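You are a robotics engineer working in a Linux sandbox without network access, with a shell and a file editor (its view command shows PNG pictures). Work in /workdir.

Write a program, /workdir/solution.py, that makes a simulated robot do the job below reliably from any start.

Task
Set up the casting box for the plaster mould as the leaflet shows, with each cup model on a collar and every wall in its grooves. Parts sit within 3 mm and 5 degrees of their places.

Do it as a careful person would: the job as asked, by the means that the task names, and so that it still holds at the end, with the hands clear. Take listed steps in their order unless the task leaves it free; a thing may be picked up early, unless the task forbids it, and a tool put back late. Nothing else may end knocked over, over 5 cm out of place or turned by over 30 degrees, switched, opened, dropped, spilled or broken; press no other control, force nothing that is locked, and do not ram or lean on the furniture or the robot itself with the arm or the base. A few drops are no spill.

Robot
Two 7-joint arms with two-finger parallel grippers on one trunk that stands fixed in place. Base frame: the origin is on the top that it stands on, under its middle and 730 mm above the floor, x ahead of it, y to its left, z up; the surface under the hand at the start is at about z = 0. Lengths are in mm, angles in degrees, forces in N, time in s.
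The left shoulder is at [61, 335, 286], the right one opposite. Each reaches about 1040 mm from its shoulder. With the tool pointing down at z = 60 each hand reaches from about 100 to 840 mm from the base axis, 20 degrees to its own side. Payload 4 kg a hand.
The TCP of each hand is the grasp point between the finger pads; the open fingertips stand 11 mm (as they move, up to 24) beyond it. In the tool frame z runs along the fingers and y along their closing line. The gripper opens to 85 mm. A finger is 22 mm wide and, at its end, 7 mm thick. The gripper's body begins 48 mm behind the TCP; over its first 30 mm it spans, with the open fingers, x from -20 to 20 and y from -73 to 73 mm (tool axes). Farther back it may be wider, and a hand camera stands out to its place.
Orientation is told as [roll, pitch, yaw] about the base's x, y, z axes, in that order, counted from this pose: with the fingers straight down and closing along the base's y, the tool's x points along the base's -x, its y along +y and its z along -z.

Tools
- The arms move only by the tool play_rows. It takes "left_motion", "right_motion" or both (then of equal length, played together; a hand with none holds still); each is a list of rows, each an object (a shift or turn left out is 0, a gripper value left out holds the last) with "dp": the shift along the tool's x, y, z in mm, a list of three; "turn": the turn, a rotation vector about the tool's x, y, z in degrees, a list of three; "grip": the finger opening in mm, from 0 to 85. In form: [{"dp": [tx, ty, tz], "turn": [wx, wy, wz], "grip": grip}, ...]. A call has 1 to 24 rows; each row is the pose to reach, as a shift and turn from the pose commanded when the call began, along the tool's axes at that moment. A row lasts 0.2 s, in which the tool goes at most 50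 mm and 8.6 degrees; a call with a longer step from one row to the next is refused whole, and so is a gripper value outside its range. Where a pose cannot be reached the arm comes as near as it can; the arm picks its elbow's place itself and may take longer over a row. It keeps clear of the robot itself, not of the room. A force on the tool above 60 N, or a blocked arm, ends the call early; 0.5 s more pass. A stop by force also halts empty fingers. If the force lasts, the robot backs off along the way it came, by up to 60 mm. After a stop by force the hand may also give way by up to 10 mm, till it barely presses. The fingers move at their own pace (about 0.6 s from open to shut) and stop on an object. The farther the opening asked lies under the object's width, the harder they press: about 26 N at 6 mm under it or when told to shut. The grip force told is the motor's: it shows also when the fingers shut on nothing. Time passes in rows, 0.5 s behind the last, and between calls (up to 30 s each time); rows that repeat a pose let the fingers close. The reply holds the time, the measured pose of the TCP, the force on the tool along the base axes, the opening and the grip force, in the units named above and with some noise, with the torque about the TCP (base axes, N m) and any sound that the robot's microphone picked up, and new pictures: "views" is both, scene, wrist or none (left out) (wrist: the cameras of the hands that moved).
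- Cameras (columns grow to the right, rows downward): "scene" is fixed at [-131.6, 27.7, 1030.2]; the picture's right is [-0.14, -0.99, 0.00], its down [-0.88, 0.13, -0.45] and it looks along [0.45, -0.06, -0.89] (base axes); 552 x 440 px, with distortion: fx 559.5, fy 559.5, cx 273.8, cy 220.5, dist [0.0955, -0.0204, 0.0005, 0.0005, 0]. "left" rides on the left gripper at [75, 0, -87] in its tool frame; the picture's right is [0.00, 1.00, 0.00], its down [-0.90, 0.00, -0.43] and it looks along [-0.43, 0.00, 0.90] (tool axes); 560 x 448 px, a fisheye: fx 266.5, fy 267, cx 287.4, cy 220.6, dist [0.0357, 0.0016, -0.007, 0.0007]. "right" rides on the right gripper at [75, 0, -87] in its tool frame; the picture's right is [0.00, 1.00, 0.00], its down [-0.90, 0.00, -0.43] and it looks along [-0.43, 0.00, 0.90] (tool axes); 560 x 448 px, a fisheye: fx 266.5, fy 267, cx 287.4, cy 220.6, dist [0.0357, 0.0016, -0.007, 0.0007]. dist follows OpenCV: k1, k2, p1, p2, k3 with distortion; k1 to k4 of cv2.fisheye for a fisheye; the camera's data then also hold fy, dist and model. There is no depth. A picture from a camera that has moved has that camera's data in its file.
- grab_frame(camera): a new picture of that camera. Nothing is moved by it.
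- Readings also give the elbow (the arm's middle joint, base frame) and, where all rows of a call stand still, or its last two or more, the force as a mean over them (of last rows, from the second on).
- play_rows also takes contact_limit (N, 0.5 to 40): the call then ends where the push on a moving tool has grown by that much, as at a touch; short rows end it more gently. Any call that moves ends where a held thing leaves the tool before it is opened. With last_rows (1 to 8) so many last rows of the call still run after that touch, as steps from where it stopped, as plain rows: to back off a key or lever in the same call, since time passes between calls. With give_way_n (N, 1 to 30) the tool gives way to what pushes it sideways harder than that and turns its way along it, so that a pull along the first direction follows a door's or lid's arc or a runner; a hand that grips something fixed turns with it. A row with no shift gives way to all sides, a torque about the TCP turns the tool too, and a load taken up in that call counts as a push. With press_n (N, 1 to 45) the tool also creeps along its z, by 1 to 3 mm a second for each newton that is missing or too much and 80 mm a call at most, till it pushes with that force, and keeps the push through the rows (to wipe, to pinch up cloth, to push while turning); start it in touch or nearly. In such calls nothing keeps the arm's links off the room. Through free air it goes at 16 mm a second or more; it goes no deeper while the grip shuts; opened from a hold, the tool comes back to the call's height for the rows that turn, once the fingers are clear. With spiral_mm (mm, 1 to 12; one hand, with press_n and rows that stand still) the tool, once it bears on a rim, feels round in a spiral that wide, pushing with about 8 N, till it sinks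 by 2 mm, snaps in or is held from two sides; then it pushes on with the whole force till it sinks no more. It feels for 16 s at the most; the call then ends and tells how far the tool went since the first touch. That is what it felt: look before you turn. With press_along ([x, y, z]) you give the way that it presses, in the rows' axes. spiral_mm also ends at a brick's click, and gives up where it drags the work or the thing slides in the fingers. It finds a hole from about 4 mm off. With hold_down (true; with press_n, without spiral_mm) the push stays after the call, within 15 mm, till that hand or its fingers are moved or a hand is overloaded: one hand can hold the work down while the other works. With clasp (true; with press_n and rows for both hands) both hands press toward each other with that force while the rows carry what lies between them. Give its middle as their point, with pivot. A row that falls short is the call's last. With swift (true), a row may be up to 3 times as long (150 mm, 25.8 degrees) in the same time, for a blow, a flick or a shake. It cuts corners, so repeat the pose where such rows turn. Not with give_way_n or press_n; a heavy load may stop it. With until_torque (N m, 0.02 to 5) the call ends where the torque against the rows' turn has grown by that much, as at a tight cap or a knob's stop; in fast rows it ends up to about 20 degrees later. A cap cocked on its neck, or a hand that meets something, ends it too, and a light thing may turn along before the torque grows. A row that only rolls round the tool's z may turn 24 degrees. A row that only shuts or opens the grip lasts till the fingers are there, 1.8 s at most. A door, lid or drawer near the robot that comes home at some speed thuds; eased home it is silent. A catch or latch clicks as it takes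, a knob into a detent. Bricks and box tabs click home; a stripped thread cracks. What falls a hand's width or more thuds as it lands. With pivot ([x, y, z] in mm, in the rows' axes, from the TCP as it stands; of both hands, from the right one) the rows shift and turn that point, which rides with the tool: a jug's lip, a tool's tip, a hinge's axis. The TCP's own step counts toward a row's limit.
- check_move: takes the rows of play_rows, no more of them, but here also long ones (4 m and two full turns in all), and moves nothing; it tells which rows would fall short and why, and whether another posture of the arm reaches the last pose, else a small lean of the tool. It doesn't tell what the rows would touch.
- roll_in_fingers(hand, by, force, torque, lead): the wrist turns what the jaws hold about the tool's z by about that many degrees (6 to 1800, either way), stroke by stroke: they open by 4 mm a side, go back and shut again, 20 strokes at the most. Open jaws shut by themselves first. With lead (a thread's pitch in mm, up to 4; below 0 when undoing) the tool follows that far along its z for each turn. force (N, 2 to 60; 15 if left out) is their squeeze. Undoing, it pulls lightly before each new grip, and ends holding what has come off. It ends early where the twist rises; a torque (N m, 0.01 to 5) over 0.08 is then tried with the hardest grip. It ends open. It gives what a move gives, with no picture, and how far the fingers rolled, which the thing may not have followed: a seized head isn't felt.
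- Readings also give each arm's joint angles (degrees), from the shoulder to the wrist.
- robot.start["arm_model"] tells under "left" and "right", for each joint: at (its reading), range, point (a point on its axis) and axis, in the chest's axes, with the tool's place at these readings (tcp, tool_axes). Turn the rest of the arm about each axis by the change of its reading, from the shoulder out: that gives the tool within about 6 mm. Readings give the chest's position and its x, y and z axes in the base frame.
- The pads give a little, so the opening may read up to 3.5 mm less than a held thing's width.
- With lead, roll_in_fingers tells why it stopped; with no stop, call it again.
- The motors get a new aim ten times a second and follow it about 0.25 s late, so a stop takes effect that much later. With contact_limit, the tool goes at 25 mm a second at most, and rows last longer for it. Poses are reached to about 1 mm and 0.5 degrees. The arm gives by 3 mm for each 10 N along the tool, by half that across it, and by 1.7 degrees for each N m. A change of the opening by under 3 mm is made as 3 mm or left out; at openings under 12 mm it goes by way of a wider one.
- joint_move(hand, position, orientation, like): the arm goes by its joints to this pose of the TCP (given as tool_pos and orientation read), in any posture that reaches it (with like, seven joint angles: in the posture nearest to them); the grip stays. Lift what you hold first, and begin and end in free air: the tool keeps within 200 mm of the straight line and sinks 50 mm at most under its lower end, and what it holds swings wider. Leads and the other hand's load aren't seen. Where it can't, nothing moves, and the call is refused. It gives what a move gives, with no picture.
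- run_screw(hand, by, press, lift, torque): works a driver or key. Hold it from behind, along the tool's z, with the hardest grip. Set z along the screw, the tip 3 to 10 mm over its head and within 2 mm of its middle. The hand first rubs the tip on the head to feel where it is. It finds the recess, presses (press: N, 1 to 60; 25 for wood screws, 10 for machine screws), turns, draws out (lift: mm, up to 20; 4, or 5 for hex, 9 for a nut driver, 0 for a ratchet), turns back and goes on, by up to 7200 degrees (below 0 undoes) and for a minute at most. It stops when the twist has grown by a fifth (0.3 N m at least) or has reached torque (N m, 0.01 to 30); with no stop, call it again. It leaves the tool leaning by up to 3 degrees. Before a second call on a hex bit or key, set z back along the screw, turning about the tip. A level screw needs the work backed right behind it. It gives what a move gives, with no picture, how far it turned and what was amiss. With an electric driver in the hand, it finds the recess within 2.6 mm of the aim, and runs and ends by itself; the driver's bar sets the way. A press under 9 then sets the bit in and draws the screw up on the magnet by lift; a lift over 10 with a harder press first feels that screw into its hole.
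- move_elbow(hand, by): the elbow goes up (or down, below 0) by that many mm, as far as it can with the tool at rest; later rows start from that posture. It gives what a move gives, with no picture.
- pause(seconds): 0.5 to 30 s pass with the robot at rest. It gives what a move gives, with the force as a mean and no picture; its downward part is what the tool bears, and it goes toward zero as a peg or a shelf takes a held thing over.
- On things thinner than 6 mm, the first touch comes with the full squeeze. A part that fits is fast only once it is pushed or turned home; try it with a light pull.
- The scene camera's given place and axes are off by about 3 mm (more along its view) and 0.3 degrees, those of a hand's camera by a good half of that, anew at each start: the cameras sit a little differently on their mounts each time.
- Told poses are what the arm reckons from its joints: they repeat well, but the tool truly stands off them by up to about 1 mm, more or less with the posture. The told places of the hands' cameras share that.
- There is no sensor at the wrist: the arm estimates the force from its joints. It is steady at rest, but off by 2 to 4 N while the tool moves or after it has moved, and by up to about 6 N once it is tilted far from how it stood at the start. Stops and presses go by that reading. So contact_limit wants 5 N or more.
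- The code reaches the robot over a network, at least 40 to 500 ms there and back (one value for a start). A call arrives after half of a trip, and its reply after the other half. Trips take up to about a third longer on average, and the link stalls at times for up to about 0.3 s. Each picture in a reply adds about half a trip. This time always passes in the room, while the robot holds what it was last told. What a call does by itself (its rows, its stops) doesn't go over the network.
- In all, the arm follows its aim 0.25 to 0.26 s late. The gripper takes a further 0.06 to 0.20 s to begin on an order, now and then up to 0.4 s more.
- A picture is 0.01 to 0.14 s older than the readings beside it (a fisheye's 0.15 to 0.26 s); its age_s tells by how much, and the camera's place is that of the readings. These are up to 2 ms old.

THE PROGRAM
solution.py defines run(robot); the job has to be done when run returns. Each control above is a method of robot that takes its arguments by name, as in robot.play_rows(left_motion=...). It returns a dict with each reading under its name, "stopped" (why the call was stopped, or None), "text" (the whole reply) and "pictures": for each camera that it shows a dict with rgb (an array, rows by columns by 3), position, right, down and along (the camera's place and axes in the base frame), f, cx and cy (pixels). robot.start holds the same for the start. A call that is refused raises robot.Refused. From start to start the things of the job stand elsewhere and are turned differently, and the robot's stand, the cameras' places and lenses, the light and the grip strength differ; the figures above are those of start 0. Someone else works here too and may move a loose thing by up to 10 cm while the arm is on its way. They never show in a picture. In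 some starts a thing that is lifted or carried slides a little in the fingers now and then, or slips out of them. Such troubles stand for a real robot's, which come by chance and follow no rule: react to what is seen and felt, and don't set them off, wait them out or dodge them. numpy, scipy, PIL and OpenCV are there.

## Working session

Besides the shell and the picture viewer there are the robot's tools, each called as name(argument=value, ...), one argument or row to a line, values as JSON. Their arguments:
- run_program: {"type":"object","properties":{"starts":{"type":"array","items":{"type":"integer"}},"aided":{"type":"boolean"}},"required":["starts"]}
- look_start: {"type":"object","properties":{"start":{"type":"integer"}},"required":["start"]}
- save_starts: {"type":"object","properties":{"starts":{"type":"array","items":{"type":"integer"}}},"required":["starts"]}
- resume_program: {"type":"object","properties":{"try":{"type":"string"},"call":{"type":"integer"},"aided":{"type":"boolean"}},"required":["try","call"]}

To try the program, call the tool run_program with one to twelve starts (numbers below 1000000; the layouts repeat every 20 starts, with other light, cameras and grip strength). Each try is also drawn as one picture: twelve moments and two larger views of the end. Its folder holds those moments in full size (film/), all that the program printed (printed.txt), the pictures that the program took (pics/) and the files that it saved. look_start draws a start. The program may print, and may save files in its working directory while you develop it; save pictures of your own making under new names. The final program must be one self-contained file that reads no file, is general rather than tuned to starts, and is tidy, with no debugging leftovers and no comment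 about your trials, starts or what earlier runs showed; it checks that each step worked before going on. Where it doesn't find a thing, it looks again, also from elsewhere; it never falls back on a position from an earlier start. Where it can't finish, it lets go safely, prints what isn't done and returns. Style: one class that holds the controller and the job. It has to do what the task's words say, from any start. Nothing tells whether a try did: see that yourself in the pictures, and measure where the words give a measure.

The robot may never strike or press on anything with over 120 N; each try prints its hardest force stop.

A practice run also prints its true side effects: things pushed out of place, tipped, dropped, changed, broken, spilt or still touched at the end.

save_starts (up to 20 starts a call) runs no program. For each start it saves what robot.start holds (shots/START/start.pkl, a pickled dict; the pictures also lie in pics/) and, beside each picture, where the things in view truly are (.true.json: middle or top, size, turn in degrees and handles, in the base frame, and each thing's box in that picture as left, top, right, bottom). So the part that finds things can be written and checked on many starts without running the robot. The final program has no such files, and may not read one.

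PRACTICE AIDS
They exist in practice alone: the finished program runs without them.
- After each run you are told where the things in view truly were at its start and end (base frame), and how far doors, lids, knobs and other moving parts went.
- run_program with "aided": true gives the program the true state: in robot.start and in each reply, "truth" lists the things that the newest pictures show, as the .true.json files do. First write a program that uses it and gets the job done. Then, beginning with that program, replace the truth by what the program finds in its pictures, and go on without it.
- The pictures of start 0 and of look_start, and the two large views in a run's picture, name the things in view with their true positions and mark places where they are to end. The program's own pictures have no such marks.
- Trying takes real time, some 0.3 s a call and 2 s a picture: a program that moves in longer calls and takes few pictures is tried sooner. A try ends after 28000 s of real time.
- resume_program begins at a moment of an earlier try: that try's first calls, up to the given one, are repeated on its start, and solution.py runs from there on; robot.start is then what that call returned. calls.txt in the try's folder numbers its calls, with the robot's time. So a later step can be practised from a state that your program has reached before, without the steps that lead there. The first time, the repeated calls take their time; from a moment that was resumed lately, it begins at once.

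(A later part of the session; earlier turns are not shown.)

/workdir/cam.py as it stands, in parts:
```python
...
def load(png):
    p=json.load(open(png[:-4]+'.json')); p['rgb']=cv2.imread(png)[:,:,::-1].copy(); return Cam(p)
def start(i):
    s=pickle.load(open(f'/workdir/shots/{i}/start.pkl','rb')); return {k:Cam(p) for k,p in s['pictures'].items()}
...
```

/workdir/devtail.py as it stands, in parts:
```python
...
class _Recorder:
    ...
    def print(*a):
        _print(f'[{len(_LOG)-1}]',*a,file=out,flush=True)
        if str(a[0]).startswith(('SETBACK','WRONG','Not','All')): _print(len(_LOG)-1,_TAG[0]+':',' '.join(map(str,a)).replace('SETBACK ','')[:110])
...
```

```bash
cd /workdir; cat src/c_vision.py src/d_search.py
```

```text
# ---------------------------------------------------------------- pictures

CHANNELS = np.array([[0.33, 0.34, 0.33], [1.0, -1.0, 0.0], [0.5, 0.5, -1.0]], np.float32)
FIELD = np.radians(59.0)


def told_camera(picture):
    pose = shift(*picture["position"])
    u, _, vt = np.linalg.svd(np.column_stack([picture["right"], picture["down"], picture["along"]]))
    pose[:3, :3] = u @ vt
    return pose


def make_view(picture, tool, opening, mount):
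    """A hand camera's picture. The mount is the camera's pose in the tool frame, and is shared by its views.

    The gripper's body, at the bottom of the picture, serves as the grey that tints are counted from.
    """
    rgb = np.asarray(picture["rgb"], np.float32)
    tints = -np.diff(np.log(cv2.GaussianBlur(rgb, (0, 0), 1.0) + 6.0), axis=2)
    rows, columns = rgb.shape[:2]
    grey = np.median(tints[rows * 9 // 10:, columns * 2 // 5:columns * 3 // 5], axis=(0, 1))
    return Record(tool=tool, opening=opening, mount=mount, channels=rgb @ CHANNELS.T, tints=tints - grey,
                  size=np.array([columns, rows]), focal=np.array([picture["f"], picture["fy"]]),
                  centre=np.array([picture["cx"], picture["cy"]]), lens=np.asarray(picture["dist"], float)[:4],
                  field=None, levels={})


def camera_of(view):
    return view.tool @ view.mount


def project(view, points):
    """The pixels of points in a fisheye picture, and which of them lie in its field."""
    local = carry(inverse(camera_of(view)), points)
    across = np.hypot(local[..., 0], local[..., 1]) + 1e-9
    angle = np.arctan2(across, local[..., 2])
    radius = angle * np.polyval([*view.lens[::-1], 1.0], angle ** 2)
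    pixels = local[..., :2] * (radius / across)[..., None] * view.focal + view.centre
    return pixels, (angle < FIELD) & (pixels > 3).all(axis=-1) & (pixels < view.size - 4).all(axis=-1)


def sample(image, pixels):
    pixels = pixels.astype(np.float32)
    return cv2.remap(image, pixels[..., 0], pixels[..., 1], cv2.INTER_LINEAR, borderMode=cv2.BORDER_REPLICATE)


def unblocked(view, points, blockers, margin):
    """Which points are not hidden by the (pose, solid) blockers."""
    eye = camera_of(view)[:3, 3]
    free = np.ones(len(points), bool)
    rays = unit(points - eye)
    for pose, body in blockers:
        toward = carry(pose, body.middle) - eye
        near = free & (np.linalg.norm(np.cross(rays, toward), axis=1) < body.radius + abs(margin))
        if near.any():
            back = inverse(pose)
            free[near] = ~crosses(body, carry(back, points[near]), carry(back, eye), margin)
    return free


def sight(view, blockers=(), frame=np.eye(4)):
    """A view, the frame that a part is fixed in while it is taken, and what may hide the part."""
    return view, frame, [(view.tool, body) for body in hand_shape(round(view.opening)).jaws] + list(blockers)


def outline(form, eye):
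    """Points on a shape's edges and contours as seen from the eye, and their directions across them."""
    points = form.edges[:, :3]
    across = unit(np.cross(form.edges[:, 3:], points - eye))
    x, y, radius, z, outward, upward = form.flanks.T
    distance = np.hypot(eye[0] - x, eye[1] - y) + 1e-9
    cos = (outward * radius - upward * (eye[2] - z)) / (outward * distance + 1e-9)
    seen = np.abs(cos) < 0.98
    for side in (-1, 1):
        angle = np.arctan2(eye[1] - y, eye[0] - x) + side * np.arccos(np.clip(cos, -1, 1))
        c, s = np.cos(angle), np.sin(angle)
        points = np.vstack([points, np.column_stack([x + radius * c, y + radius * s, z])[seen]])
        across = np.vstack([across, np.column_stack([outward * c, outward * s, upward])[seen]])
    return points, across


def find_edges(view, form, pose, blockers, reach):
    """Looks across each visible piece of a shape's outline, up to reach pixels, for steps of colour.

    Gives the outline's points, how their pixels move across the outline per mm, and the offsets and weights of the
    three best steps at each.
    """
    eye = camera_of(view)[:3, 3]
    points, across = outline(form, carry(inverse(pose), eye))
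    points, across = carry(pose, points), across @ pose[:3, :3].T
    seen = project(view, points)[1]
    seen[seen] = unblocked(view, points[seen], [(pose, body) for body in form.solids], -0.35)
    seen[seen] = unblocked(view, points[seen], blockers, 1.5)
    points, across = points[seen], across[seen]
    if not len(points):
        return Record(points=points, slopes=points, offsets=points, weights=points)
    pixels = project(view, points)[0]
    along = unit(project(view, points + 0.1 * np.cross(across, unit(points - eye)))[0] - pixels)
    normal = np.column_stack([-along[:, 1], along[:, 0]])
    slopes = across * ((project(view, points + 0.1 * across)[0] - pixels) * normal).sum(axis=1)[:, None] / 0.1
    steps = np.arange(-reach - 2, reach + 2.1, 0.5)
    track = pixels[:, None] + steps[None, :, None] * normal[:, None]
    colours = sum(sample(view.channels, track + side * along[:, None]) for side in (-1, 0, 1)) / 3
    change = np.linalg.norm(gaussian_filter1d(colours, 1.6, axis=1, order=1, mode="nearest"), axis=2) * 2
    before, here, after = change[:, :-2], change[:, 1:-1], change[:, 2:]
    peak = (here > before) & (here >= after) & (np.abs(steps[1:-1]) <= reach)
    offsets = steps[1:-1] + 0.25 * (before - after) / np.minimum(before - 2 * here + after, -1e-6)
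    faint = 1.0 + 0.02 * colours[:, 1:-1, 0]
    weights = peak * here ** 2 / (here ** 2 + faint ** 2) * np.sqrt(here / (here.max(axis=1, keepdims=True) + 1e-6))
    best = np.argsort(-weights, axis=1)[:, :3]
    return Record(points=points, slopes=slopes, offsets=np.take_along_axis(offsets, best, 1),
                  weights=np.take_along_axis(weights, best, 1))


def steps_of(found):
    return np.vstack([edges.offsets for edges in found]), np.vstack([edges.weights for edges in found])


def jacobian(edges, frame):
    """How the edges move in the picture when their points are nudged along the axes of a frame."""
    slopes = edges.slopes @ frame[:3, :3]
    return np.hstack([slopes, np.radians(np.cross(carry(inverse(frame), edges.points), slopes))])


def matches(offsets, weights, predicted, tolerance):
    """For each point the step that agrees best with its predicted offset, and how well it does."""
    agreement = weights * np.exp(-0.5 * ((offsets - predicted[..., None]) / tolerance) ** 2)
    best = agreement.argmax(axis=-1)[..., None]
    chosen = np.take_along_axis(np.broadcast_to(offsets, agreement.shape), best, -1)
    return chosen[..., 0], np.take_along_axis(agreement, best, -1)[..., 0]


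def solve(rows, offsets, weights, step, prior, spread, tolerances):
    """Robust least squares for the step that takes the edges to the steps of colour, held by a prior."""
    stiffness = np.diag(1.0 / np.asarray(spread, float) ** 2)
    for tolerance in tolerances:
        for _ in range(3):
            chosen, trust = matches(offsets, weights, rows @ step, tolerance)
            weighted = rows.T * trust / max(1.0, tolerance ** 2)
            step = np.linalg.solve(weighted @ rows + stiffness, weighted @ chosen + stiffness @ prior)
    return step


def best_trial(rows, offsets, weights, search):
    """Of a grid of steps, as wide as the search, the one that the most edges agree with."""
    some = slice(None, None, 1 + len(rows) // 300)
    counts = np.minimum(6, np.ceil(search * np.percentile(np.abs(rows), 90, axis=0) / 2.0)).astype(int)
    trials = np.array(list(product(*[np.arange(-n, n + 1) * wide / max(n, 1) for wide, n in zip(search, counts)])))
    return trials[matches(offsets[some], weights[some], trials @ rows[some].T, 1.8)[1].sum(axis=1).argmax()]


def descend(form, guess, sights, spread, search, pivot):
    """Takes a guess to the best of the trial steps, and from there to the nearest edges in the pictures."""
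    pose, body = guess, form.solids[0]
    scale = max(view.focal[0] / np.linalg.norm(carry(frame @ guess, body.middle) - camera_of(view)[:3, 3])
                for view, frame, _ in sights)
    widest = 1.2 * scale * (search[:3].max() + np.radians(search[3:].max()) * body.radius)
    for stage, tolerances in enumerate(((2.5, 1.8, 1.2), (1.5, 1.0, 0.8), (0.8, 0.7))):
        reach = (4 + min(28, round(widest)), 4, 3)[stage]
        found = [find_edges(view, form, frame @ pose, blockers, reach) for view, frame, blockers in sights]
        rows = np.vstack([jacobian(edges, frame @ pose @ pivot) for edges, (_, frame, _) in zip(found, sights)])
        offsets, weights = steps_of(found)
        if len(rows) < 12:
            return Record(pose=guess, support=0.0, count=len(rows))
        step = best_trial(rows, offsets, weights, search) if stage == 0 else np.zeros(6)
        step = solve(rows, offsets, weights, step, step_between(pose @ pivot, guess @ pivot), spread, tolerances)
        pose = nudged(pose @ pivot, step) @ inverse(pivot)
    return Record(pose=pose, support=matches(offsets, weights, rows @ step, 1.0)[1].mean(), count=len(rows))


def fit(kind, guess, sights, spread, search, pivot=np.eye(4)):
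    """Fits a part to pictures, and tells how much of its visible outline the pictures bear out.

    Spread and search are shifts and turns along the axes of the pivot, a frame on the part: how far the guess may be
    off, and how far to try. A fit close to the guess wins unless a farther one is clearly better.
    """
    near, far = (descend(SHAPES[kind], guess, sights, spread, wide * np.array(search, float), pivot) for wide in (0, 1))
    return far if far.support > near.support + 0.03 else near


def tint_error(kind, pose, sights):
    """How far the tint that the pictures show in the middle of a part lies from its own."""
    form, tints = SHAPES[kind], []
    middle = form.solids[0].middle
    for view, frame, blockers in sights:
        points = carry(frame @ pose, middle + 0.65 * (form.skin[::1 + len(form.skin) // 150] - middle))
        pixels, seen = project(view, points)
        seen[seen] = unblocked(view, points[seen], blockers, 1.5)
        tints.append(sample(view.tints, pixels[None])[0, seen])
    tints = np.vstack(tints)
    return np.linalg.norm(np.median(tints, axis=0) - form.tint) if len(tints) else 0.0


def calibrate(views):
    """Corrects the views' shared mount by where they show the wide open finger pads."""
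    mount, told = views[0].mount, views[0].mount.copy()
    for stage, tolerances in enumerate(((2, 1.5), (1.5, 1), (1, 0.8))):
        found = [find_edges(view, pads_shape(view.opening), view.tool, [], 4 if stage else 14) for view in views]
        rows = np.vstack([-jacobian(edges, camera_of(view)) for edges, view in zip(found, views)])
        offsets, weights = steps_of(found)
        step = np.zeros(6) if stage else best_trial(rows, offsets, weights, np.array([5, 5, 6, 0, 0, 0]))
        mount[:] = nudged(mount, solve(rows, offsets, weights, step, step_between(mount, told),
                                       (2, 2, 2, 0.03, 0.03, 0.08), tolerances))


# ---------------------------------------------------------------- searching the table

CELL = 2.0
GRID = np.stack(np.meshgrid(np.arange(30, 600, CELL), np.arange(-640, 640, CELL), indexing="ij"), -1)
CONVINCING = 0.5


def open_field(view):
    """The part of a picture that the hand's own jaws leave free."""
    field = np.ones(view.size[::-1], np.float32)
    for body in hand_shape(round(view.opening)).jaws:
        pixels = project(view, carry(view.tool, skin(body, 10.0)))[0]
        cv2.fillConvexPoly(field, cv2.convexHull(pixels.round().astype(np.int32)), 0.0)
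    return cv2.erode(field, np.ones((11, 11), np.uint8))


def level_map(view, z):
    """A picture laid flat on the level z: its edges as doubled angles, its tints, and how well it sees each cell."""
    if z not in view.levels:
        if view.field is None:
            view.field = open_field(view)
        points = np.dstack([GRID, np.full(GRID.shape[:2], z)]).astype(np.float32)
        pixels, seen = project(view, points)
        rays = camera_of(view)[:3, 3] - points
        sharpness = (rays[..., 2] / np.linalg.norm(rays, axis=2)) ** 4
        channels = cv2.GaussianBlur(sample(cv2.GaussianBlur(view.channels, (0, 0), 0.8), pixels), (0, 0), 0.6)
        dx, dy = np.gradient(channels, axis=(0, 1))
        xx, xy, yy = (dx * dx).sum(axis=2), (dx * dy).sum(axis=2), (dy * dy).sum(axis=2)
        edges = np.dstack([xx - yy, 2 * xy]) / (xx + yy + (1.0 + 0.025 * channels[..., 0]) ** 2)[..., None]
        layers = np.dstack([edges, sample(view.tints, pixels), seen * sample(view.field, pixels) * sharpness])
        view.levels[z] = layers.astype(np.float16)
    return view.levels[z].astype(np.float32)


def edge_map(views, z, form):
    """The edges on the level z that border on a shape's tint, as the mean over the views."""
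    total, weight = 0.0, 0.03
    for view in views:
        layers = level_map(view, z)
        likeness = np.exp(-((layers[..., 2:4] - form.tint) ** 2).sum(axis=2) / form.leeway ** 2).astype(np.float32)
        total = total + layers[..., :2] * (cv2.dilate(likeness, np.ones((5, 5), np.uint8)) * layers[..., 4])[..., None]
        weight = weight + layers[..., 4]
    return total / weight[..., None]


def stencil(samples, half):
    """Samples of level edges, drawn as the doubled angles of their normals."""
    layers = np.zeros((2 * half + 1, 2 * half + 1, 2), np.float32)
    doubled = -np.column_stack([samples[:, 3] ** 2 - samples[:, 4] ** 2, 2 * samples[:, 3] * samples[:, 4]])
    cells = samples[:, :2] / CELL + half
    for corner in product((0, 1), repeat=2):
        index = np.floor(cells).astype(int) + corner
        np.add.at(layers, tuple(index.T), doubled * (1 - np.abs(cells - index)).prod(axis=1)[:, None])
    return layers


def proposals(kind, views, floor, allowed, count, headings=None):
    """The upright poses on a floor, in the allowed cells, at which the views best show a part's girth."""
    form = SHAPES[kind]
    half = int(np.linalg.norm(form.girth[:, :2], axis=1).max() / CELL) + 2
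    maps = {z: edge_map(views, floor + z, form) for z in np.unique(form.girth[:, 2])}
    if headings is None:
        headings = np.arange(0, form.period or 1, np.degrees(1.8 / half))
    scores, yaws = np.zeros(GRID.shape[:2]), np.zeros(GRID.shape[:2])
    for heading in headings:
        samples = np.hstack([carry(turn(z=heading), form.girth[:, :3]), carry(turn(z=heading), form.girth[:, 3:])])
        stencils = {z: stencil(samples[form.girth[:, 2] == z], half) for z in maps}
        score = sum(cv2.filter2D(maps[z][..., k], -1, stencils[z][..., k], borderType=cv2.BORDER_CONSTANT)
                    for z in maps for k in (0, 1)) * allowed / len(samples)
        yaws[score > scores] = heading
        scores = np.maximum(scores, score)
    poses = []
    while len(poses) < count and scores.max() > 0.08:
        cell = np.unravel_index(scores.argmax(), scores.shape)
        poses.append(shift(*GRID[cell], floor) @ turn(z=yaws[cell]))
        scores[np.linalg.norm(GRID - GRID[cell], axis=2) < 20] = 0
    return poses


def board_edge(board, points):
    """How far points lie beyond the board's nearest edge, and the way out over that edge."""
    local = (points - board[:2, 3]) @ board[:2, :2]
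    beyond = np.abs(local) - (BOARD.length / 2, BOARD.width / 2)
    nearest = beyond == beyond.max(axis=-1, keepdims=True)
    return beyond.max(axis=-1), unit(nearest * np.sign(local)) @ board[:2, :2].T


def stances(kind, pose, board):
    """The ways in which a part may stand about there, each with how loosely it is to be fitted."""
    level = (4, 4, 0.3, 0.1, 0.1, 3)
    if kind == "post":
        return [(pose @ turn(z=yaw), level) for yaw in (0, 90, 180, 270)]
    if SHAPES[kind].period:
        return [(pose, {"base": (4, 4, 1, 1, 1, 3), "tie bar": level}.get(kind, (4, 4, 0.3, 1, 0.1, 3)))]
    (x, y), radius = pose[:2, 3], np.abs(SHAPES[kind].girth[:, 0]).max()
    beyond, outward = board_edge(board, pose[:2, 3])
    found = [(shift(x, y, z), level) for z, borne in ((BOARD.top, beyond < 6), (0, beyond > radius - 8)) if borne]
    if -12 < beyond < radius + 6:
        slope = BOARD.top / (radius + np.clip(beyond, 2, radius))
        heading = turn(z=np.degrees(np.arctan2(outward[1], outward[0])))
        found.append((shift(x, y, radius * slope) @ heading @ turn(y=np.degrees(np.arcsin(slope))), (5, 5, 1, 2, 4, 1)))
    return found


def sights_of(kind, pose, views, blockers):
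    """The sights of the views that have a part near their middle, the nearest first."""
    middle = carry(pose, SHAPES[kind].solids[0].middle)
    near = [view for view in views if project(view, middle)[1]]
    near.sort(key=lambda view: np.linalg.norm(camera_of(view)[:3, 3] - middle))
    return [sight(view, blockers) for view in near[:4]]


def identify(kind, guesses, views, blockers, search):
    """The best fit from the (pose, spread) guesses; None where the views don't show that place."""
    sights = sights_of(kind, guesses[0][0], views, blockers)
    if not sights:
        return None
    search = (search, search, 0, 0, 0, 0)
    best = max((fit(kind, pose, sights, spread, search) for pose, spread in guesses), key=lambda found: found.support)
    if tint_error(kind, best.pose, sights) > 1.25 * SHAPES[kind].leeway:
        best.support = 0.0
    return best if best.count >= 30 else None


def free_cells(blockers):
    """The cells that lie clear of the (pose, solid) blockers."""
    free = np.ones(GRID.shape[:2], np.uint8)
    for pose, body in blockers:
        cells = (carry(pose, body.corners)[:, :2] - GRID[0, 0]) / CELL
        cv2.fillConvexPoly(free, cv2.convexHull(cells[:, ::-1].round().astype(np.int32)), 0)
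    return cv2.erode(free, np.ones((3, 3), np.uint8)) > 0


def discover(kind, count, views, board, blockers):
    """The poses of up to so many parts of a kind that the views show beside the blockers."""
    beyond = board_edge(board, GRID)[0]
    allowed = free_cells(blockers) & (GRID[..., 0] < board[0, 3] + BOARD.width / 2)
    floors = [(BOARD.top + HOLDER.floor * ("wall" in kind), beyond < 15)]
    if not SHAPES[kind].period:
        floors.append((0.0, beyond >= 15))
    fits = [identify(kind, stances(kind, pose, board), views, blockers, 6)
            for floor, cells in floors for pose in proposals(kind, views, floor, allowed & cells, count + 2)]
    poses = []
    for found in sorted(filter(None, fits), key=lambda found: -found.support):
        apart = all(np.linalg.norm(found.pose[:2, 3] - pose[:2, 3]) > 24 for pose in poses)
        if found.support > CONVINCING and apart:
            poses.append(found.pose)
    return poses[:count]


def stained_end_first(base, views):
    """The base's ends differ by their plaster stains alone; its x is taken to point to the more stained pin."""
    rings = [np.vstack([circle(radius, BASE.top, 40, side * BASE.pin_x)[:, :3] for radius in (16, 22, 28)])
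             for side in (-1, 1)]
    points = carry(base, np.vstack(rings))
    paleness = np.ones(len(points))
    for view, _, blockers in sights_of("base", base, views, []):
        pixels, seen = project(view, points)
        seen &= unblocked(view, points, blockers, 2)
        paleness[seen] = np.minimum(paleness, sample(view.tints, pixels[None])[0, :, 0])[seen]
    rear, front = np.minimum(paleness, 0).reshape(2, -1).mean(axis=1)
    print("   stains", rear, front)
    return base if front > rear else base @ turn(z=180)
```

```bash
cd /workdir; cat src/e_arm.py src/f_plan.py devtail.py; cat show.py pic.py replay.py dev.py sim.py
```

```text
# ---------------------------------------------------------------- the arms and the room

WRIST = 310.0
TABLE = box((-200, 900), (-900, 900), (-30, 0))
MAST = [revolved(((53, 0), (53, 85))), box((-70, 84), (-28, 28), (78, 105)), revolved(((22, 100), (22, 1000)), 5)]
ARM_FOOT = [revolved(((49, 0), (49, 210))), revolved(((49, 190), (72, 240), (72, 340)))]
HOLDER_BAY = box(*HOLDER.bay)
BOARD_AND_MARGIN = box((-423, 423), (-153, 153), (-12, BOARD.top))
NEAREST_BOARD = 300.0
SHELF = box((55, 400), (-900, 900), (616, 1000), [(-1, 0, -0.4), (-1, 0, -1), (-0.4, 0, -1)])
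BRACKETS = [box((55, 400), ys, (592, 1000), [(-1, 0, -1)]) for ys in ((-900, -420), (420, 900))]
LEAFLET = solid([(x, y, z) for x, z in ((160, 0), (310, 265), (400, 265), (400, 0)) for y in (-400, 400)])


def make_arm(start, hand):
    model = start["arm_model"][hand]
    chest, tool = shift(*start["chest position"]), shift(*model["tcp"])
    chest[:3, :3], tool[:3, :3] = np.transpose(start["chest axes"]), np.transpose(model["tool_axes"])
    return Record(at=np.array(model["at"]), points=carry(chest, model["point"]), limits=np.array(model["range"]),
                  axes=unit(np.array(model["axis"]) @ chest[:3, :3].T), tool=chest @ tool)


def forward(arm, angles):
    """The tool's pose at these joint angles, and a point and the axis of each joint."""
    pose, points, axes = np.eye(4), [], []
    for point, axis, angle in zip(arm.points, arm.axes, angles - arm.at):
        points.append(carry(pose, point))
        axes.append(pose[:3, :3] @ axis)
        joint = turn(*(axis * angle))
        joint[:3, 3] = point - joint[:3, :3] @ point
        pose = pose @ joint
    return pose @ arm.tool, np.array(points), np.array(axes)


def reach(arm, goal, angles, free):
    """The joint angles near the given ones that take the tool to the goal by the free joints, or None."""
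    angles = np.array(angles, float)
    for _ in range(20):
        tool, points, axes = forward(arm, angles)
        error = np.r_[goal[:3, 3] - tool[:3, 3], WRIST * np.radians(rotation_of(goal @ inverse(tool)))]
        if np.linalg.norm(error) < 0.3:
            angles[6] = (angles[6] + 180) % 360 - 180
            return angles if ((angles > arm.limits[:, 0] + 3) & (angles < arm.limits[:, 1] - 3)).all() else None
        rates = np.hstack([np.cross(axes, tool[:3, 3] - points), WRIST * axes]).T[:, free]
        step = np.degrees(np.linalg.solve(rates.T @ rates + 25 * np.eye(len(free)), rates.T @ error))
        angles[free] += step * min(1.0, 25 / np.abs(step).max())
    return None


def elbow_up(arm, goal, swivel):
    """The joint angles that reach the goal with the elbow up and swivelled so far, or None."""
    toward = carry(goal, (0, 0, -WRIST)) - arm.points[1]
    angles = np.array([arm.axes[0, 2] * np.degrees(np.arctan2(toward[1], toward[0])), 20, swivel, 110, 0, 50, 0])
    tool, _, axes = forward(arm, angles)
    angles[6] = yaw_of(inverse(tool) @ goal) * np.sign(axes[6] @ tool[:3, 2])
    angles = reach(arm, goal, angles, [0, 1, 3, 4, 5, 6])
    return angles if angles is not None and angles[5] > 10 and abs(angles[4]) < 100 else None


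def link_clearance(arm, angles, obstacles):
    """How far the upper arm, the forearm and the wrist keep from the obstacles."""
    tool, points, _ = forward(arm, angles)
    links = ((points[2], points[3], 50), (points[3], points[4], 47), (points[4], points[5], 39),
             (points[5], carry(tool, (0, 0, -200)), 41))
    return min(clearances(np.linspace(start, end, 9), obstacles, radius + 30).min() - radius
               for start, end, radius in links)


def route(arm, start, end, margin, splits=3):
    """The joint angles to pass through so that the margin, a function of them, holds up on the way; or None."""
    needed = min(0.0, margin(start) - 3, margin(end) - 3)
    count = int(np.abs(end - start).max() / 8) + 4
    if all(margin(angles) >= needed for angles in np.linspace(start, end, count)[1:-1]):
        return [end]
    halfway = forward(arm, (start + end) / 2)[0]
    straight = (forward(arm, start)[0] + forward(arm, end)[0])[:3, 3] / 2
    detours = ((0, 0, 0), (0, 0, 20), (40, 0, 10), (-40, 0, 10), (90, 0, 10), (-80, 0, 10)) if splits else ()
    for detour in detours:
        halfway[:3, 3] = straight + detour
        middle = reach(arm, halfway, (start + end) / 2, list(range(7)))
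        if middle is not None and margin(middle) > needed + 2:
            legs = route(arm, start, middle, margin, splits - 1), route(arm, middle, end, margin, splits - 1)
            if all(legs):
                return legs[0] + legs[1]
    return None


def tool_pose(x, y, z, yaw=0.0, pitch=0.0):
    return shift(x, y, z) @ turn(z=yaw) @ turn(y=pitch) @ TOOL_DOWN


# ---------------------------------------------------------------- grips and places

def grasps(width, low, headings, leans, offsets=(0,)):
    """Ways to hold a part, the plainest first: tool poses in its frame, with the fingertips so low on it."""
    found = []
    for lean, offset, heading in product(leans, offsets, headings):
        slant = np.sin(np.radians(lean))
        tips = turn(z=heading) @ shift(offset - 8 * slant, 0, low + 11 * abs(slant)) @ turn(y=lean) @ TOOL_DOWN
        found.append(Record(tool=tips @ shift(z=-fingertip(width)), cost=0.7 * abs(lean) + 0.7 * abs(offset),
                            lean=lean, offset=offset, heading=heading, pads=turn(z=heading) @ shift(offset, 0, low + 8)))
    return Record(width=width, ways=sorted(found, key=lambda way: way.cost))


ALL_ROUND = range(0, 360, 15)
LEANS = (0, 15, -15, 25, -25, 35, -35, 45)
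STEEP_LEANS = LEANS + (-45, 55, -55, 65, 72)
GRASPS = {"collar": grasps(56, 3, ALL_ROUND, STEEP_LEANS), "red cup": grasps(48, 5, ALL_ROUND, STEEP_LEANS),
          "grey cup": grasps(48, 5, ALL_ROUND, STEEP_LEANS), "post": grasps(26, 64, (0, 90, 180, 270), LEANS),
          "long wall": grasps(6, 54, (0, 180), LEANS), "short wall": grasps(6, 54, (0, 180), LEANS),
          "tie bar": grasps(16, 2.5, (0, 180), LEANS, (0, 15, -15, 30, -30))}


def make_places():
    """The places on the base, step by step as the leaflet has them.

    Entry is the height above its seat at which a part first meets the box; posts are the corners that it spans.
    """
    def place(kind, seat, entry, headings, posts=()):
        return Record(kind=kind, seat=seat, entry=entry, headings=headings, posts=posts, part=None)

    x, y, collars, post_top = BASE.socket_x, BASE.socket_y, BASE.top + COLLAR.height, BASE.floor + POST.height
    corners = [place("post", shift(a * x, b * y, BASE.floor) @ turn(z=yaw), BASE.top - BASE.floor, (0,))
               for a, b, yaw in ((-1, -1, 0), (1, -1, 90), (1, 1, 180), (-1, 1, 270))]
    sides = [(shift(y=-y), corners[:2]), (shift(y=y), corners[2:])]
    ends = [(shift(x=x) @ turn(z=90), corners[1:3]), (shift(x=-x) @ turn(z=90), corners[::3])]
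    return [[place("collar", shift(a * BASE.pin_x, 0, BASE.top), BASE.pin_top - BASE.top, ALL_ROUND) for a in (-1, 1)],
            [place(kind, shift(a * BASE.pin_x, 0, collars), BASE.pin_top - collars, ALL_ROUND)
             for kind, a in (("red cup", -1), ("grey cup", 1))],
            corners,
            *[[place(kind, seat @ shift(z=BASE.top), post_top - BASE.top, (0, 180), posts) for seat, posts in spans]
              for kind, spans in (("long wall", sides), ("short wall", ends))],
            [place("tie bar", shift(x=np.sign(seat[0, 3]) * -POST.pin, z=post_top) @ seat, POST.pin_top - POST.height,
                   (0, 180), posts) for seat, posts in ends]]


def seat_of(place):
    """A place's seat on the base, moved along with the tops of its posts as they were last seen to stand."""
    if not place.posts:
        return place.seat
    top = (0, 0, POST.height)
    due, seen = (np.array([carry(inverse(place.seat) @ pose, top) for pose in poses]) for poses in
                 ([post.seat for post in place.posts], [post.part.seat for post in place.posts]))
    x, y, _ = (seen - due).mean(axis=0)
    return place.seat @ shift(x, y) @ turn(z=np.degrees(np.diff(seen[:, 1] - due[:, 1])[0] / np.diff(due[:, 0])[0]))


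def misfit(place, seat):
    """By how many mm and degrees a part's seat on the base is off its place."""
    form, relative = SHAPES[place.kind], inverse(place.seat) @ seat
    angle = min(np.linalg.norm(rotation_of(relative @ turn(z=heading))) for heading in place.headings)
    middle = form.solids[0].middle
    return np.linalg.norm(carry(relative, middle) - middle), angle if form.period else tilt_of(relative)


def squared(grip, planned):
    """A part's pose in the tool frame once the pads have shut on it: they centre it and turn it to their faces."""
    x, _, z, _, pitch, _ = step_between(np.eye(4), grip @ inverse(planned))
    return shift(x, 0, z) @ turn(y=pitch) @ planned


import pickle as _pickle, time as _time, traceback as _tb
_LOG=[]; _TAG=['']
def NOTE(tag): _TAG[0]=tag
class _Recorder:
    def __init__(s,robot):
        s._r=robot; s.start=robot.start; s.Refused=robot.Refused; _LOG.append(dict(robot.start,tag='start',call=('start',{})))
    def __getattr__(s,name):
        def call(**kw):
            try: r=getattr(s._r,name)(**kw)
            except s.Refused as e:
                _LOG.append(dict(pictures={},refused=str(e),tag=_TAG[0],call=(name,kw))); raise
            _LOG.append(dict(r,tag=_TAG[0],call=(name,kw))); return r
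        return call
_run=run
def run(robot):
    np.set_printoptions(precision=2,suppress=True,linewidth=200)
    t,c=_time.time(),_time.process_time()
    global print
    out=open('log.txt','w'); import builtins; _print=builtins.print
    def print(*a):
        _print(f'[{len(_LOG)-1}]',*a,file=out,flush=True)
        if str(a[0]).startswith(('SETBACK','WRONG','Not','All')): _print(len(_LOG)-1,_TAG[0]+':',' '.join(map(str,a)).replace('SETBACK ','')[:110])
    try: _run(_Recorder(robot))
    except Exception as e: _tb.print_exc(file=out); _print('FAILED',len(_LOG)-1,_TAG[0],repr(e)[:200])
    finally:
        out.close(); _pickle.dump(_LOG,open('log.pkl','wb'))
        _print('real',round(_time.time()-t),'cpu',round(_time.process_time()-c),'calls',len(_LOG),'pics',sum(len(l.get('pictures',{})) for l in _LOG))
from dev import *
d=sys.argv[1]; L=pickle.load(open(glob.glob(f'runs/{d}')[0]+'/log.pkl','rb'))
a,b=(int(sys.argv[2]),int(sys.argv[3])) if len(sys.argv)>3 else (None,None)
n=0
for i,l in enumerate(L):
    name,kw=l['call']; h=kw.get('hand') or ('left' if 'left_motion' in kw else 'right')
    extra=[x for x in l.get('text','').split('\n') if not x.startswith(("hardest","stops so","left_",'right_','chest','time','left j','right j'))]+([l['refused']] if 'refused' in l else [])
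    if i and ((a is None and extra) or (a is not None and a<=i<=b)):
        n+=1
        if a is None and n>6: break
        print(i,l["tag"],name[:5],h[0],*([l['time'],l[h+'_tool_pos'],l[h+'_orientation'],'F',l[h+'_wrist_force'],'g',l[h+'_grip_width'],[int(x) for x in l[h+'_joint angles']]] if 'time' in l else []),'pic' if l.get('pictures') else '',' '.join(extra)[:260])
# python pic.py run call [call...]  -> sheet of the wrist pictures of these calls
from dev import *
L=pickle.load(open(glob.glob(f'runs/{sys.argv[1]}')[0]+'/log.pkl','rb')); ims=[]
for c in map(int,sys.argv[2:]):
    for h,p in L[c].get('pictures',{}).items():
        im=np.ascontiguousarray(p['rgb']).copy(); cv2.putText(im,f'{c} {L[c]["tag"]}',(90,20),0,0.6,(255,255,0),2); ims.append(im)
n=min(len(ims),3); ims+= [ims[0]*0]*(-len(ims)%n)
cv2.imwrite('view/a.png',np.vstack([np.hstack(ims[i:i+n]) for i in range(0,len(ims),n)])[...,::-1])
from dev import *
import types,time
S.NOTE=lambda t:None
class End(BaseException): pass
class Fake:
    class Refused(Exception): pass
    def __init__(s,L,upto): s.L=L; s.start=L[0]; s.i=0; s.upto=upto
    def __getattr__(s,name):
        def call(**kw):
            s.i+=1
            if s.i>=min(len(s.L),s.upto+1): raise End()
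            l=s.L[s.i]
            if l['call'][0]!=name: print('MISMATCH at',s.i,name,l['call'][0]); raise End()
            if 'refused' in l: raise s.Refused(l['refused'])
            return l
        return call
def replay(d,upto=10**6,quiet=True):
    L=pickle.load(open(glob.glob(f'runs/{d}')[0]+'/log.pkl','rb')); R=Fake(L,upto); J=S.CastingBoxJob(R)
    S.print=(lambda *a:None) if quiet else (lambda *a:print(f'[{R.i}]',*a))
    try: J.run()
    except End: pass
    except RuntimeError as e: print('ERR',R.i,e)
    return J,L
import sys,pickle,glob,importlib.util,numpy as np,cv2
from cam import sheet,save,truth
np.set_printoptions(precision=2,suppress=True,linewidth=160)
def build(parts='abcdefgh'):
    src=''.join(open(f).read() for f in sorted(glob.glob('/workdir/src/*.py')) if f.split('/')[-1][0] in parts)
    import types; m=types.ModuleType('sol'); exec(compile(src,'sol','exec'),m.__dict__); return m
S=build()
def toolpose(l,h):
    T=np.eye(4); T[:3,:3]=S.Rotation.from_euler('xyz',l[h+'_orientation'],degrees=True).as_matrix(); T=T@S.TOOL_DOWN; T[:3,3]=l[h+'_tool_pos']; return T
def views(d,mounts=None):
    L=pickle.load(open(d+'/log.pkl','rb')); mounts={} if mounts is None else mounts; out=[]
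    for h in S.HANDS: mounts[h]=S.inverse(toolpose(L[0],h))@S.told_camera(L[0]['pictures'][h])
    for n,l in enumerate(L):
        for h,p in l.get('pictures',{}).items():
            if h=='scene': continue
            v=S.make_view(p,toolpose(l,h),l[h+'_grip_width'],mounts[h]); v.hand=h; v.rgb=p['rgb']; v.tag=l.get('tag',''); v.l=l; v.n=n; out.append(v)
    return out
def overlay(v,items,z=3,pad=20,jaws=False,crop=True,gain=1):
    im=cv2.resize(np.clip(v.rgb*gain,0,255).astype(np.uint8),None,fx=z,fy=z,interpolation=cv2.INTER_CUBIC); allp=[]
    for kind,pose,bl in items:
        e=S.find_edges(v,S.SHAPES[kind],pose,S.sight(v,bl)[2],3)
        if not len(e.points): continue
        px=S.project(v,e.points)[0]; ag=S.matches(e.offsets,e.weights,np.zeros(len(px)),1.0)[1]; allp.append(px)
        for p,a in zip(px,ag): cv2.circle(im,tuple(np.round(((p+.5)*z-.5)*8).astype(int)),8,(0,255,0) if a>0.4 else (255,0,255),-1,cv2.LINE_AA,3)
    if jaws:
        uv=np.stack(np.meshgrid(np.arange(0,560,1.),np.arange(0,448,1.)),-1).reshape(-1,2)
        a=(uv-v.centre)/v.focal; td=np.linalg.norm(a,axis=1)+1e-9; t=td.copy()
        for _ in range(9): t=td/np.polyval([*v.lens[::-1],1.0],t*t)
        P=S.carry(S.camera_of(v),300*np.column_stack([a/td[:,None]*np.sin(t)[:,None],np.cos(t)]))
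        m=(~S.unblocked(v,P,S.sight(v)[2],0)).reshape(448,560).astype(np.uint8)
        cs,_=cv2.findContours(m,cv2.RETR_LIST,cv2.CHAIN_APPROX_NONE); cv2.drawContours(im,[c*z+z//2 for c in cs],-1,(0,255,255),1)
    if crop and allp:
        p=np.vstack(allp); lo=np.maximum(p.min(0)-pad,0).astype(int)*z; hi=(p.max(0)+pad).astype(int)*z; im=im[lo[1]:hi[1],lo[0]:hi[0]]
    return im
def at(x,y,z,yaw=0): return S.shift(x,y,z)@S.turn(z=yaw)
def desc(T): return f'{T[:3,3]} yaw {S.yaw_of(T):.2f} tilt {S.tilt_of(T):.2f}'

def startviews(i):
    s=pickle.load(open(f'/workdir/shots/{i}/start.pkl','rb')); out=[]
    for h in S.HANDS:
        v=S.make_view(s['pictures'][h],toolpose(s,h),85,S.inverse(toolpose(s,h))@S.told_camera(s['pictures'][h])); v.rgb=s['pictures'][h]['rgb']; out.append(v)
    return out

NAME={'base':'casting base','collar':'model collar','red cup':'cup model','grey cup':'cup model','post':'corner post','long wall':'long wall','short wall':'short wall','tie bar':'tie bar'}
def truths(i,kind): return [t for t in truth(i%20) if t['name']==NAME[kind] and (kind[-3:]!='cup' or (t['size'][2]>45)==(kind=='red cup'))]
# dry run of the planner with a perfect robot and true poses
from dev import *
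import time,types
S.NOTE=lambda t:None
def world(i):
    s=pickle.load(open(f'shots/{i}/start.pkl','rb')); J=S.CastingBoxJob(types.SimpleNamespace(start=s)); T=truth(i)
    lw=truths(i,'long wall'); J.board=at(max(t['centre'][0] for t in lw)-75,lw[0]['centre'][1]-290,0,90)
    b=truths(i,'base')[0]; J.base=at(*b['centre'][:2],11.5,b['yaw'])
    for k in S.SEARCH_ORDER:
        for t in truths(i,k):
            P=at(*t['centre'][:2],t['foot_top_z'][0],t['yaw'])
            if t['tilt']>3:
                r=28 if k=='collar' else 24; P=at(*t['centre'][:2],r*np.sin(np.radians(t['tilt'])),180)@S.turn(y=t['tilt']); P[0,3]+=t['size'][2]/2*np.sin(np.radians(t['tilt']))
            J.parts.append(S.Record(kind=k,pose=P,seat=None))
            if 'wall' in k: J.bays.append((P,S.HOLDER_BAY))
    return J
if __name__=='__main__':
  for i in map(int,sys.argv[1:]):
    J=world(i); t0=time.time(); out=[]
    for step in J.steps:
        while any(p.part is None for p in step):
            places=[p for p in step if p.part is None]
            if places[0].kind=='post': places=[min(places,key=lambda p:S.board_edge(J.board,S.carry(J.base,p.seat[:3,3])[:2])[0])]
            pl=J.plan(places)
            if pl is None: out.append('NONE '+places[0].kind); break
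            out.append('%s%s%d/%d'%(pl.part.kind[:2],pl.hand[0].upper(),180.5-S.tilt_of(pl.way.tool),pl.cost))
            pl.place=J.best_seat(pl.hand,pl.part.kind,S.inverse(pl.way.tool),[p for p in places if p.kind==pl.part.kind])[1]
            pl.part.seat=pl.place.seat; pl.part.pose=J.base@pl.place.seat; pl.place.part=pl.part
        else: continue
        break
    print(i,*out,round(time.time()-t0),flush=True)
```

```bash
cd /workdir; python show.py 015_start35 0 12; python show.py 012_start15 0 6; python - <<'E'
import pickle,numpy as np
for i in range(20):
    s=pickle.load(open(f'shots/{i}/start.pkl','rb'))
    print(i,*[f"{h[0]} {np.round(s[h+'_tool_pos']).astype(int)} {np.round(s[h+'_joint angles']).astype(int)} el {np.round(s[h+'_elbow']).astype(int)}" for h in ('left','right')])
E
```

```text
1 survey play_ l 1.3 [216.9, 243.5, 361.6] [0.0, -0.2, 0.0] F [0.3, 0.1, 0.8] g 85.3 [78, -24, 27, 111, 11, 89, 127]  
2 survey play_ l 3.1 [216.6, 243.9, 214.9] [0.1, 0.1, -0.1] F [-0.3, 0.8, 1.8] g 85.3 [78, -16, 38, 135, 12, 58, 132]  
3 survey joint r 6.1 [485.5, -432.7, 109.8] [-7.4, 11.3, -29.8] F [-1.4, 0.0, -1.1] g 85.3 [-31, 44, -34, 89, 27, 68, 139]  the right forearm leant on something, up to 73 N stopped (right hand): the arm was blocked; the commanded pose is now the measured one
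4 survey play_ r 7.3 [480.0, -431.1, 114.1] [-7.6, 12.5, -29.9] F [-1.1, -0.5, -1.0] g 85.3 [-31, 44, -34, 89, 26, 69, 140]  the right forearm leant on something, up to 59 N stopped in row 3 (right hand): the arm was blocked (forearm on something outside); the commanded pose is now the measured one
5 survey play_ r 8.6 [476.1, -430.0, 118.2] [-7.6, 13.7, -29.8] F [-0.3, -0.5, -1.1] g 85.3 [-32, 44, -35, 88, 25, 71, 140]  the right forearm leant on something, up to 63 N stopped in row 2 (right hand): the arm was blocked (forearm on something outside); the commanded pose is now the measured one
6 survey play_ r 9.7 [471.9, -428.7, 122.8] [-7.7, 14.8, -30.0] F [-0.1, 1.2, -0.2] g 85.3 [-32, 44, -35, 88, 25, 72, 141]  the right forearm leant on something, up to 57 N stopped in row 2 (right hand): the arm was blocked (forearm on something outside); the commanded pose is now the measured one
7 survey play_ r 10.9 [466.6, -428.9, 127.7] [-7.9, 15.9, -30.2] F [-0.4, 1.8, -0.4] g 85.3 [-32, 44, -35, 88, 24, 74, 141]  the right forearm leant on something, up to 61 N stopped in row 2 (right hand): the arm was blocked (forearm on something outside); the commanded pose is now the measured one
8 survey play_ r 12.2 [461.4, -427.5, 132.5] [-8.1, 17.3, -30.4] F [-0.4, 1.0, -0.6] g 85.3 [-32, 44, -35, 87, 23, 76, 141]  the right forearm leant on something, up to 64 N stopped in row 2 (right hand): the arm was blocked (forearm on something outside); the commanded pose is now the measured one
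9 survey joint l 18.5 [290.3, 520.2, 190.2] [0.0, 0.0, 99.9] F [1.0, -0.4, 1.1] g 85.3 [-35, 7, 4, 122, 0, 49, 121]  the right forearm leant on something, up to 12 N
10 survey play_ r 19.8 [457.5, -428.2, 140.5] [-8.3, 18.6, -30.6] F [-0.5, 0.6, 0.3] g 85.3 [-33, 44, -36, 86, 22, 78, 142]  the right forearm leant on something, up to 58 N stopped in row 2 (right hand): the arm was blocked; the commanded pose is now the measured one
1  play_ l 6.8 [234.1, 221.9, 315.0] [-0.3, 0.0, 0.3] F [1.2, -2.2, 0.1] g 85.2 [58, -15, 19, 117, 5, 77, 138]  
2  play_ r 7.8 [428.3, -335.9, 244.0] [0.1, -0.3, 0.0] F [0.9, -0.4, 0.5] g 85.2 [-128, -47, -78, 103, -46, 88, -123]  
3  joint r 11.1 [414.0, -340.3, 267.9] [-3.3, -1.6, 21.4] F [0.6, 0.6, 0.1] g 85.2 [-122, -44, -74, 105, -42, 86, -104]  the right wrist leant on something, up to 41 N stopped (right hand): the arm was blocked; the commanded pose is now the measured one
4  joint l 13.7 [299.9, 250.0, 229.5] [0.0, -0.2, -0.2] F [-0.5, -2.2, 0.7] g 85.2 [23, -2, 5, 124, 0, 57, 161]  the right wrist leant on something, up to 12 N
5  joint l 19.2 [240.2, 68.0, 169.8] [0.1, -24.9, 0.0] F [1.3, -1.0, 0.0] g 85.2 [77, 10, -1, 132, 40, 40, 68]  the right wrist leant on something, up to 12 N
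6 calibration play_ l 20.2 [240.3, 68.1, 169.9] [0.1, -24.9, 0.0] F [1.1, -0.9, -0.2] g 85.2 [77, 10, -1, 132, 40, 40, 68] pic the right wrist leant on something, up to 12 N
0 l [347 146 365] [ 10   5 -24  91   2  84 145] el [ 93 330 705] r [ 384 -253  365] [123 -29  76  95  28  92 133] el [ 176 -488  658]
1 l [344 151 365] [ 10   4 -23  92   2  84 146] el [ 88 331 706] r [ 336 -169  365] [ 24   1  -6  95   0  84 150] el [  69 -332  707]
2 l [352 296 364] [102 -24  67 100  22  90 143] el [104 490 673] r [372 -58 364] [ 40  14  -1  80   0  86 139] el [ 140 -269  694]
3 l [375  25 235] [ 29  23 -21  93   9  66 128] el [205 255 674] r [ 284 -247  293] [ 64 -11  36 118   7  72 150] el [  31 -404  699]
4 l [344 153 365] [ 12   4 -22  92   2  84 147] el [ 87 330 706] r [ 358 -119  364] [ 17   8 -22  88   3  85 141] el [ 116 -319  703]
5 l [331 180 265] [  1   4 -29 111   2  65 148] el [ 90 335 706] r [366 -87 365] [ 24  12 -18  83   4  86 138] el [ 138 -302  698]
6 l [323 193 364] [ 25  -2  -3  98   0  84 153] el [ 48 341 706] r [370 -68 235] [ 32  18 -10  99   4  63 136] el [ 171 -266  687]
7 l [362 102 365] [ 20  10 -21  85   4  85 139] el [129 311 701] r [ 318 -202  336] [ 29  -3   3 104   0  79 154] el [  44 -345  706]
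8 l [352 132 357] [  9   7 -28  91   3  83 142] el [109 328 704] r [ 350 -138  365] [ 17   5 -18  90   2  84 145] el [  98 -324  705]
9 l [466 280 235] [-40  41 -80  98  41  78 132] el [261 511 608] r [ 358 -117  366] [ 17   8 -22  87   3  85 141] el [ 117 -319  703]
10 l [347 147 349] [  6   5 -28  94   3  82 145] el [ 96 332 705] r [364 -95 365] [ 23  11 -18  85   3  85 139] el [ 132 -306  700]
11 l [343 154 364] [ 10   4 -23  92   2  84 147] el [ 86 331 706] r [ 354 -127  365] [ 19   7 -18  89   2  85 143] el [ 108 -320  704]
12 l [342 156 364] [ 10   3 -23  93   1  84 147] el [ 83 332 706] r [ 334 -172  364] [ 24   1  -6  95   0  84 150] el [  67 -333  707]
13 l [329 183 332] [ 21   0  -7 102   0  78 152] el [ 61 335 707] r [365 -91 351] [ 22  11 -19  86   4  83 138] el [ 137 -304  699]
14 l [352 414 365] [ 95 -38  63  98  34  99 148] el [ 93 583 620] r [375  21 235] [ 47  26  -2  87   1  67 132] el [ 188 -201  665]
15 l [304 222 315] [ 57  -7  30 110   3  75 152] el [ 40 372 704] r [ 499 -336  244] [-137  -51  -86   91  -51   92 -130] el [295 -96 545]
16 l [368  74 366] [ 25  13 -18  82   4  86 136] el [145 296 696] r [ 366 -278  338] [-64   9 -82  99   9  80 160] el [  77 -390  702]
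17 l [357 120 365] [ 12   8 -27  88   4  85 141] el [119 324 702] r [ 362 -104  355] [ 21  10 -19  87   3  83 140] el [ 128 -310  701]
18 l [337 167 366] [ 17   2 -14  94   0  84 149] el [ 72 332 706] r [369 -73 365] [ 28  13 -15  82   3  86 137] el [ 144 -291  696]
19 l [352 132 364] [  9   7 -28  90   3  84 142] el [108 328 704] r [ 355 -125  364] [ 16   7 -22  89   3  84 142] el [ 111 -321  703]
```

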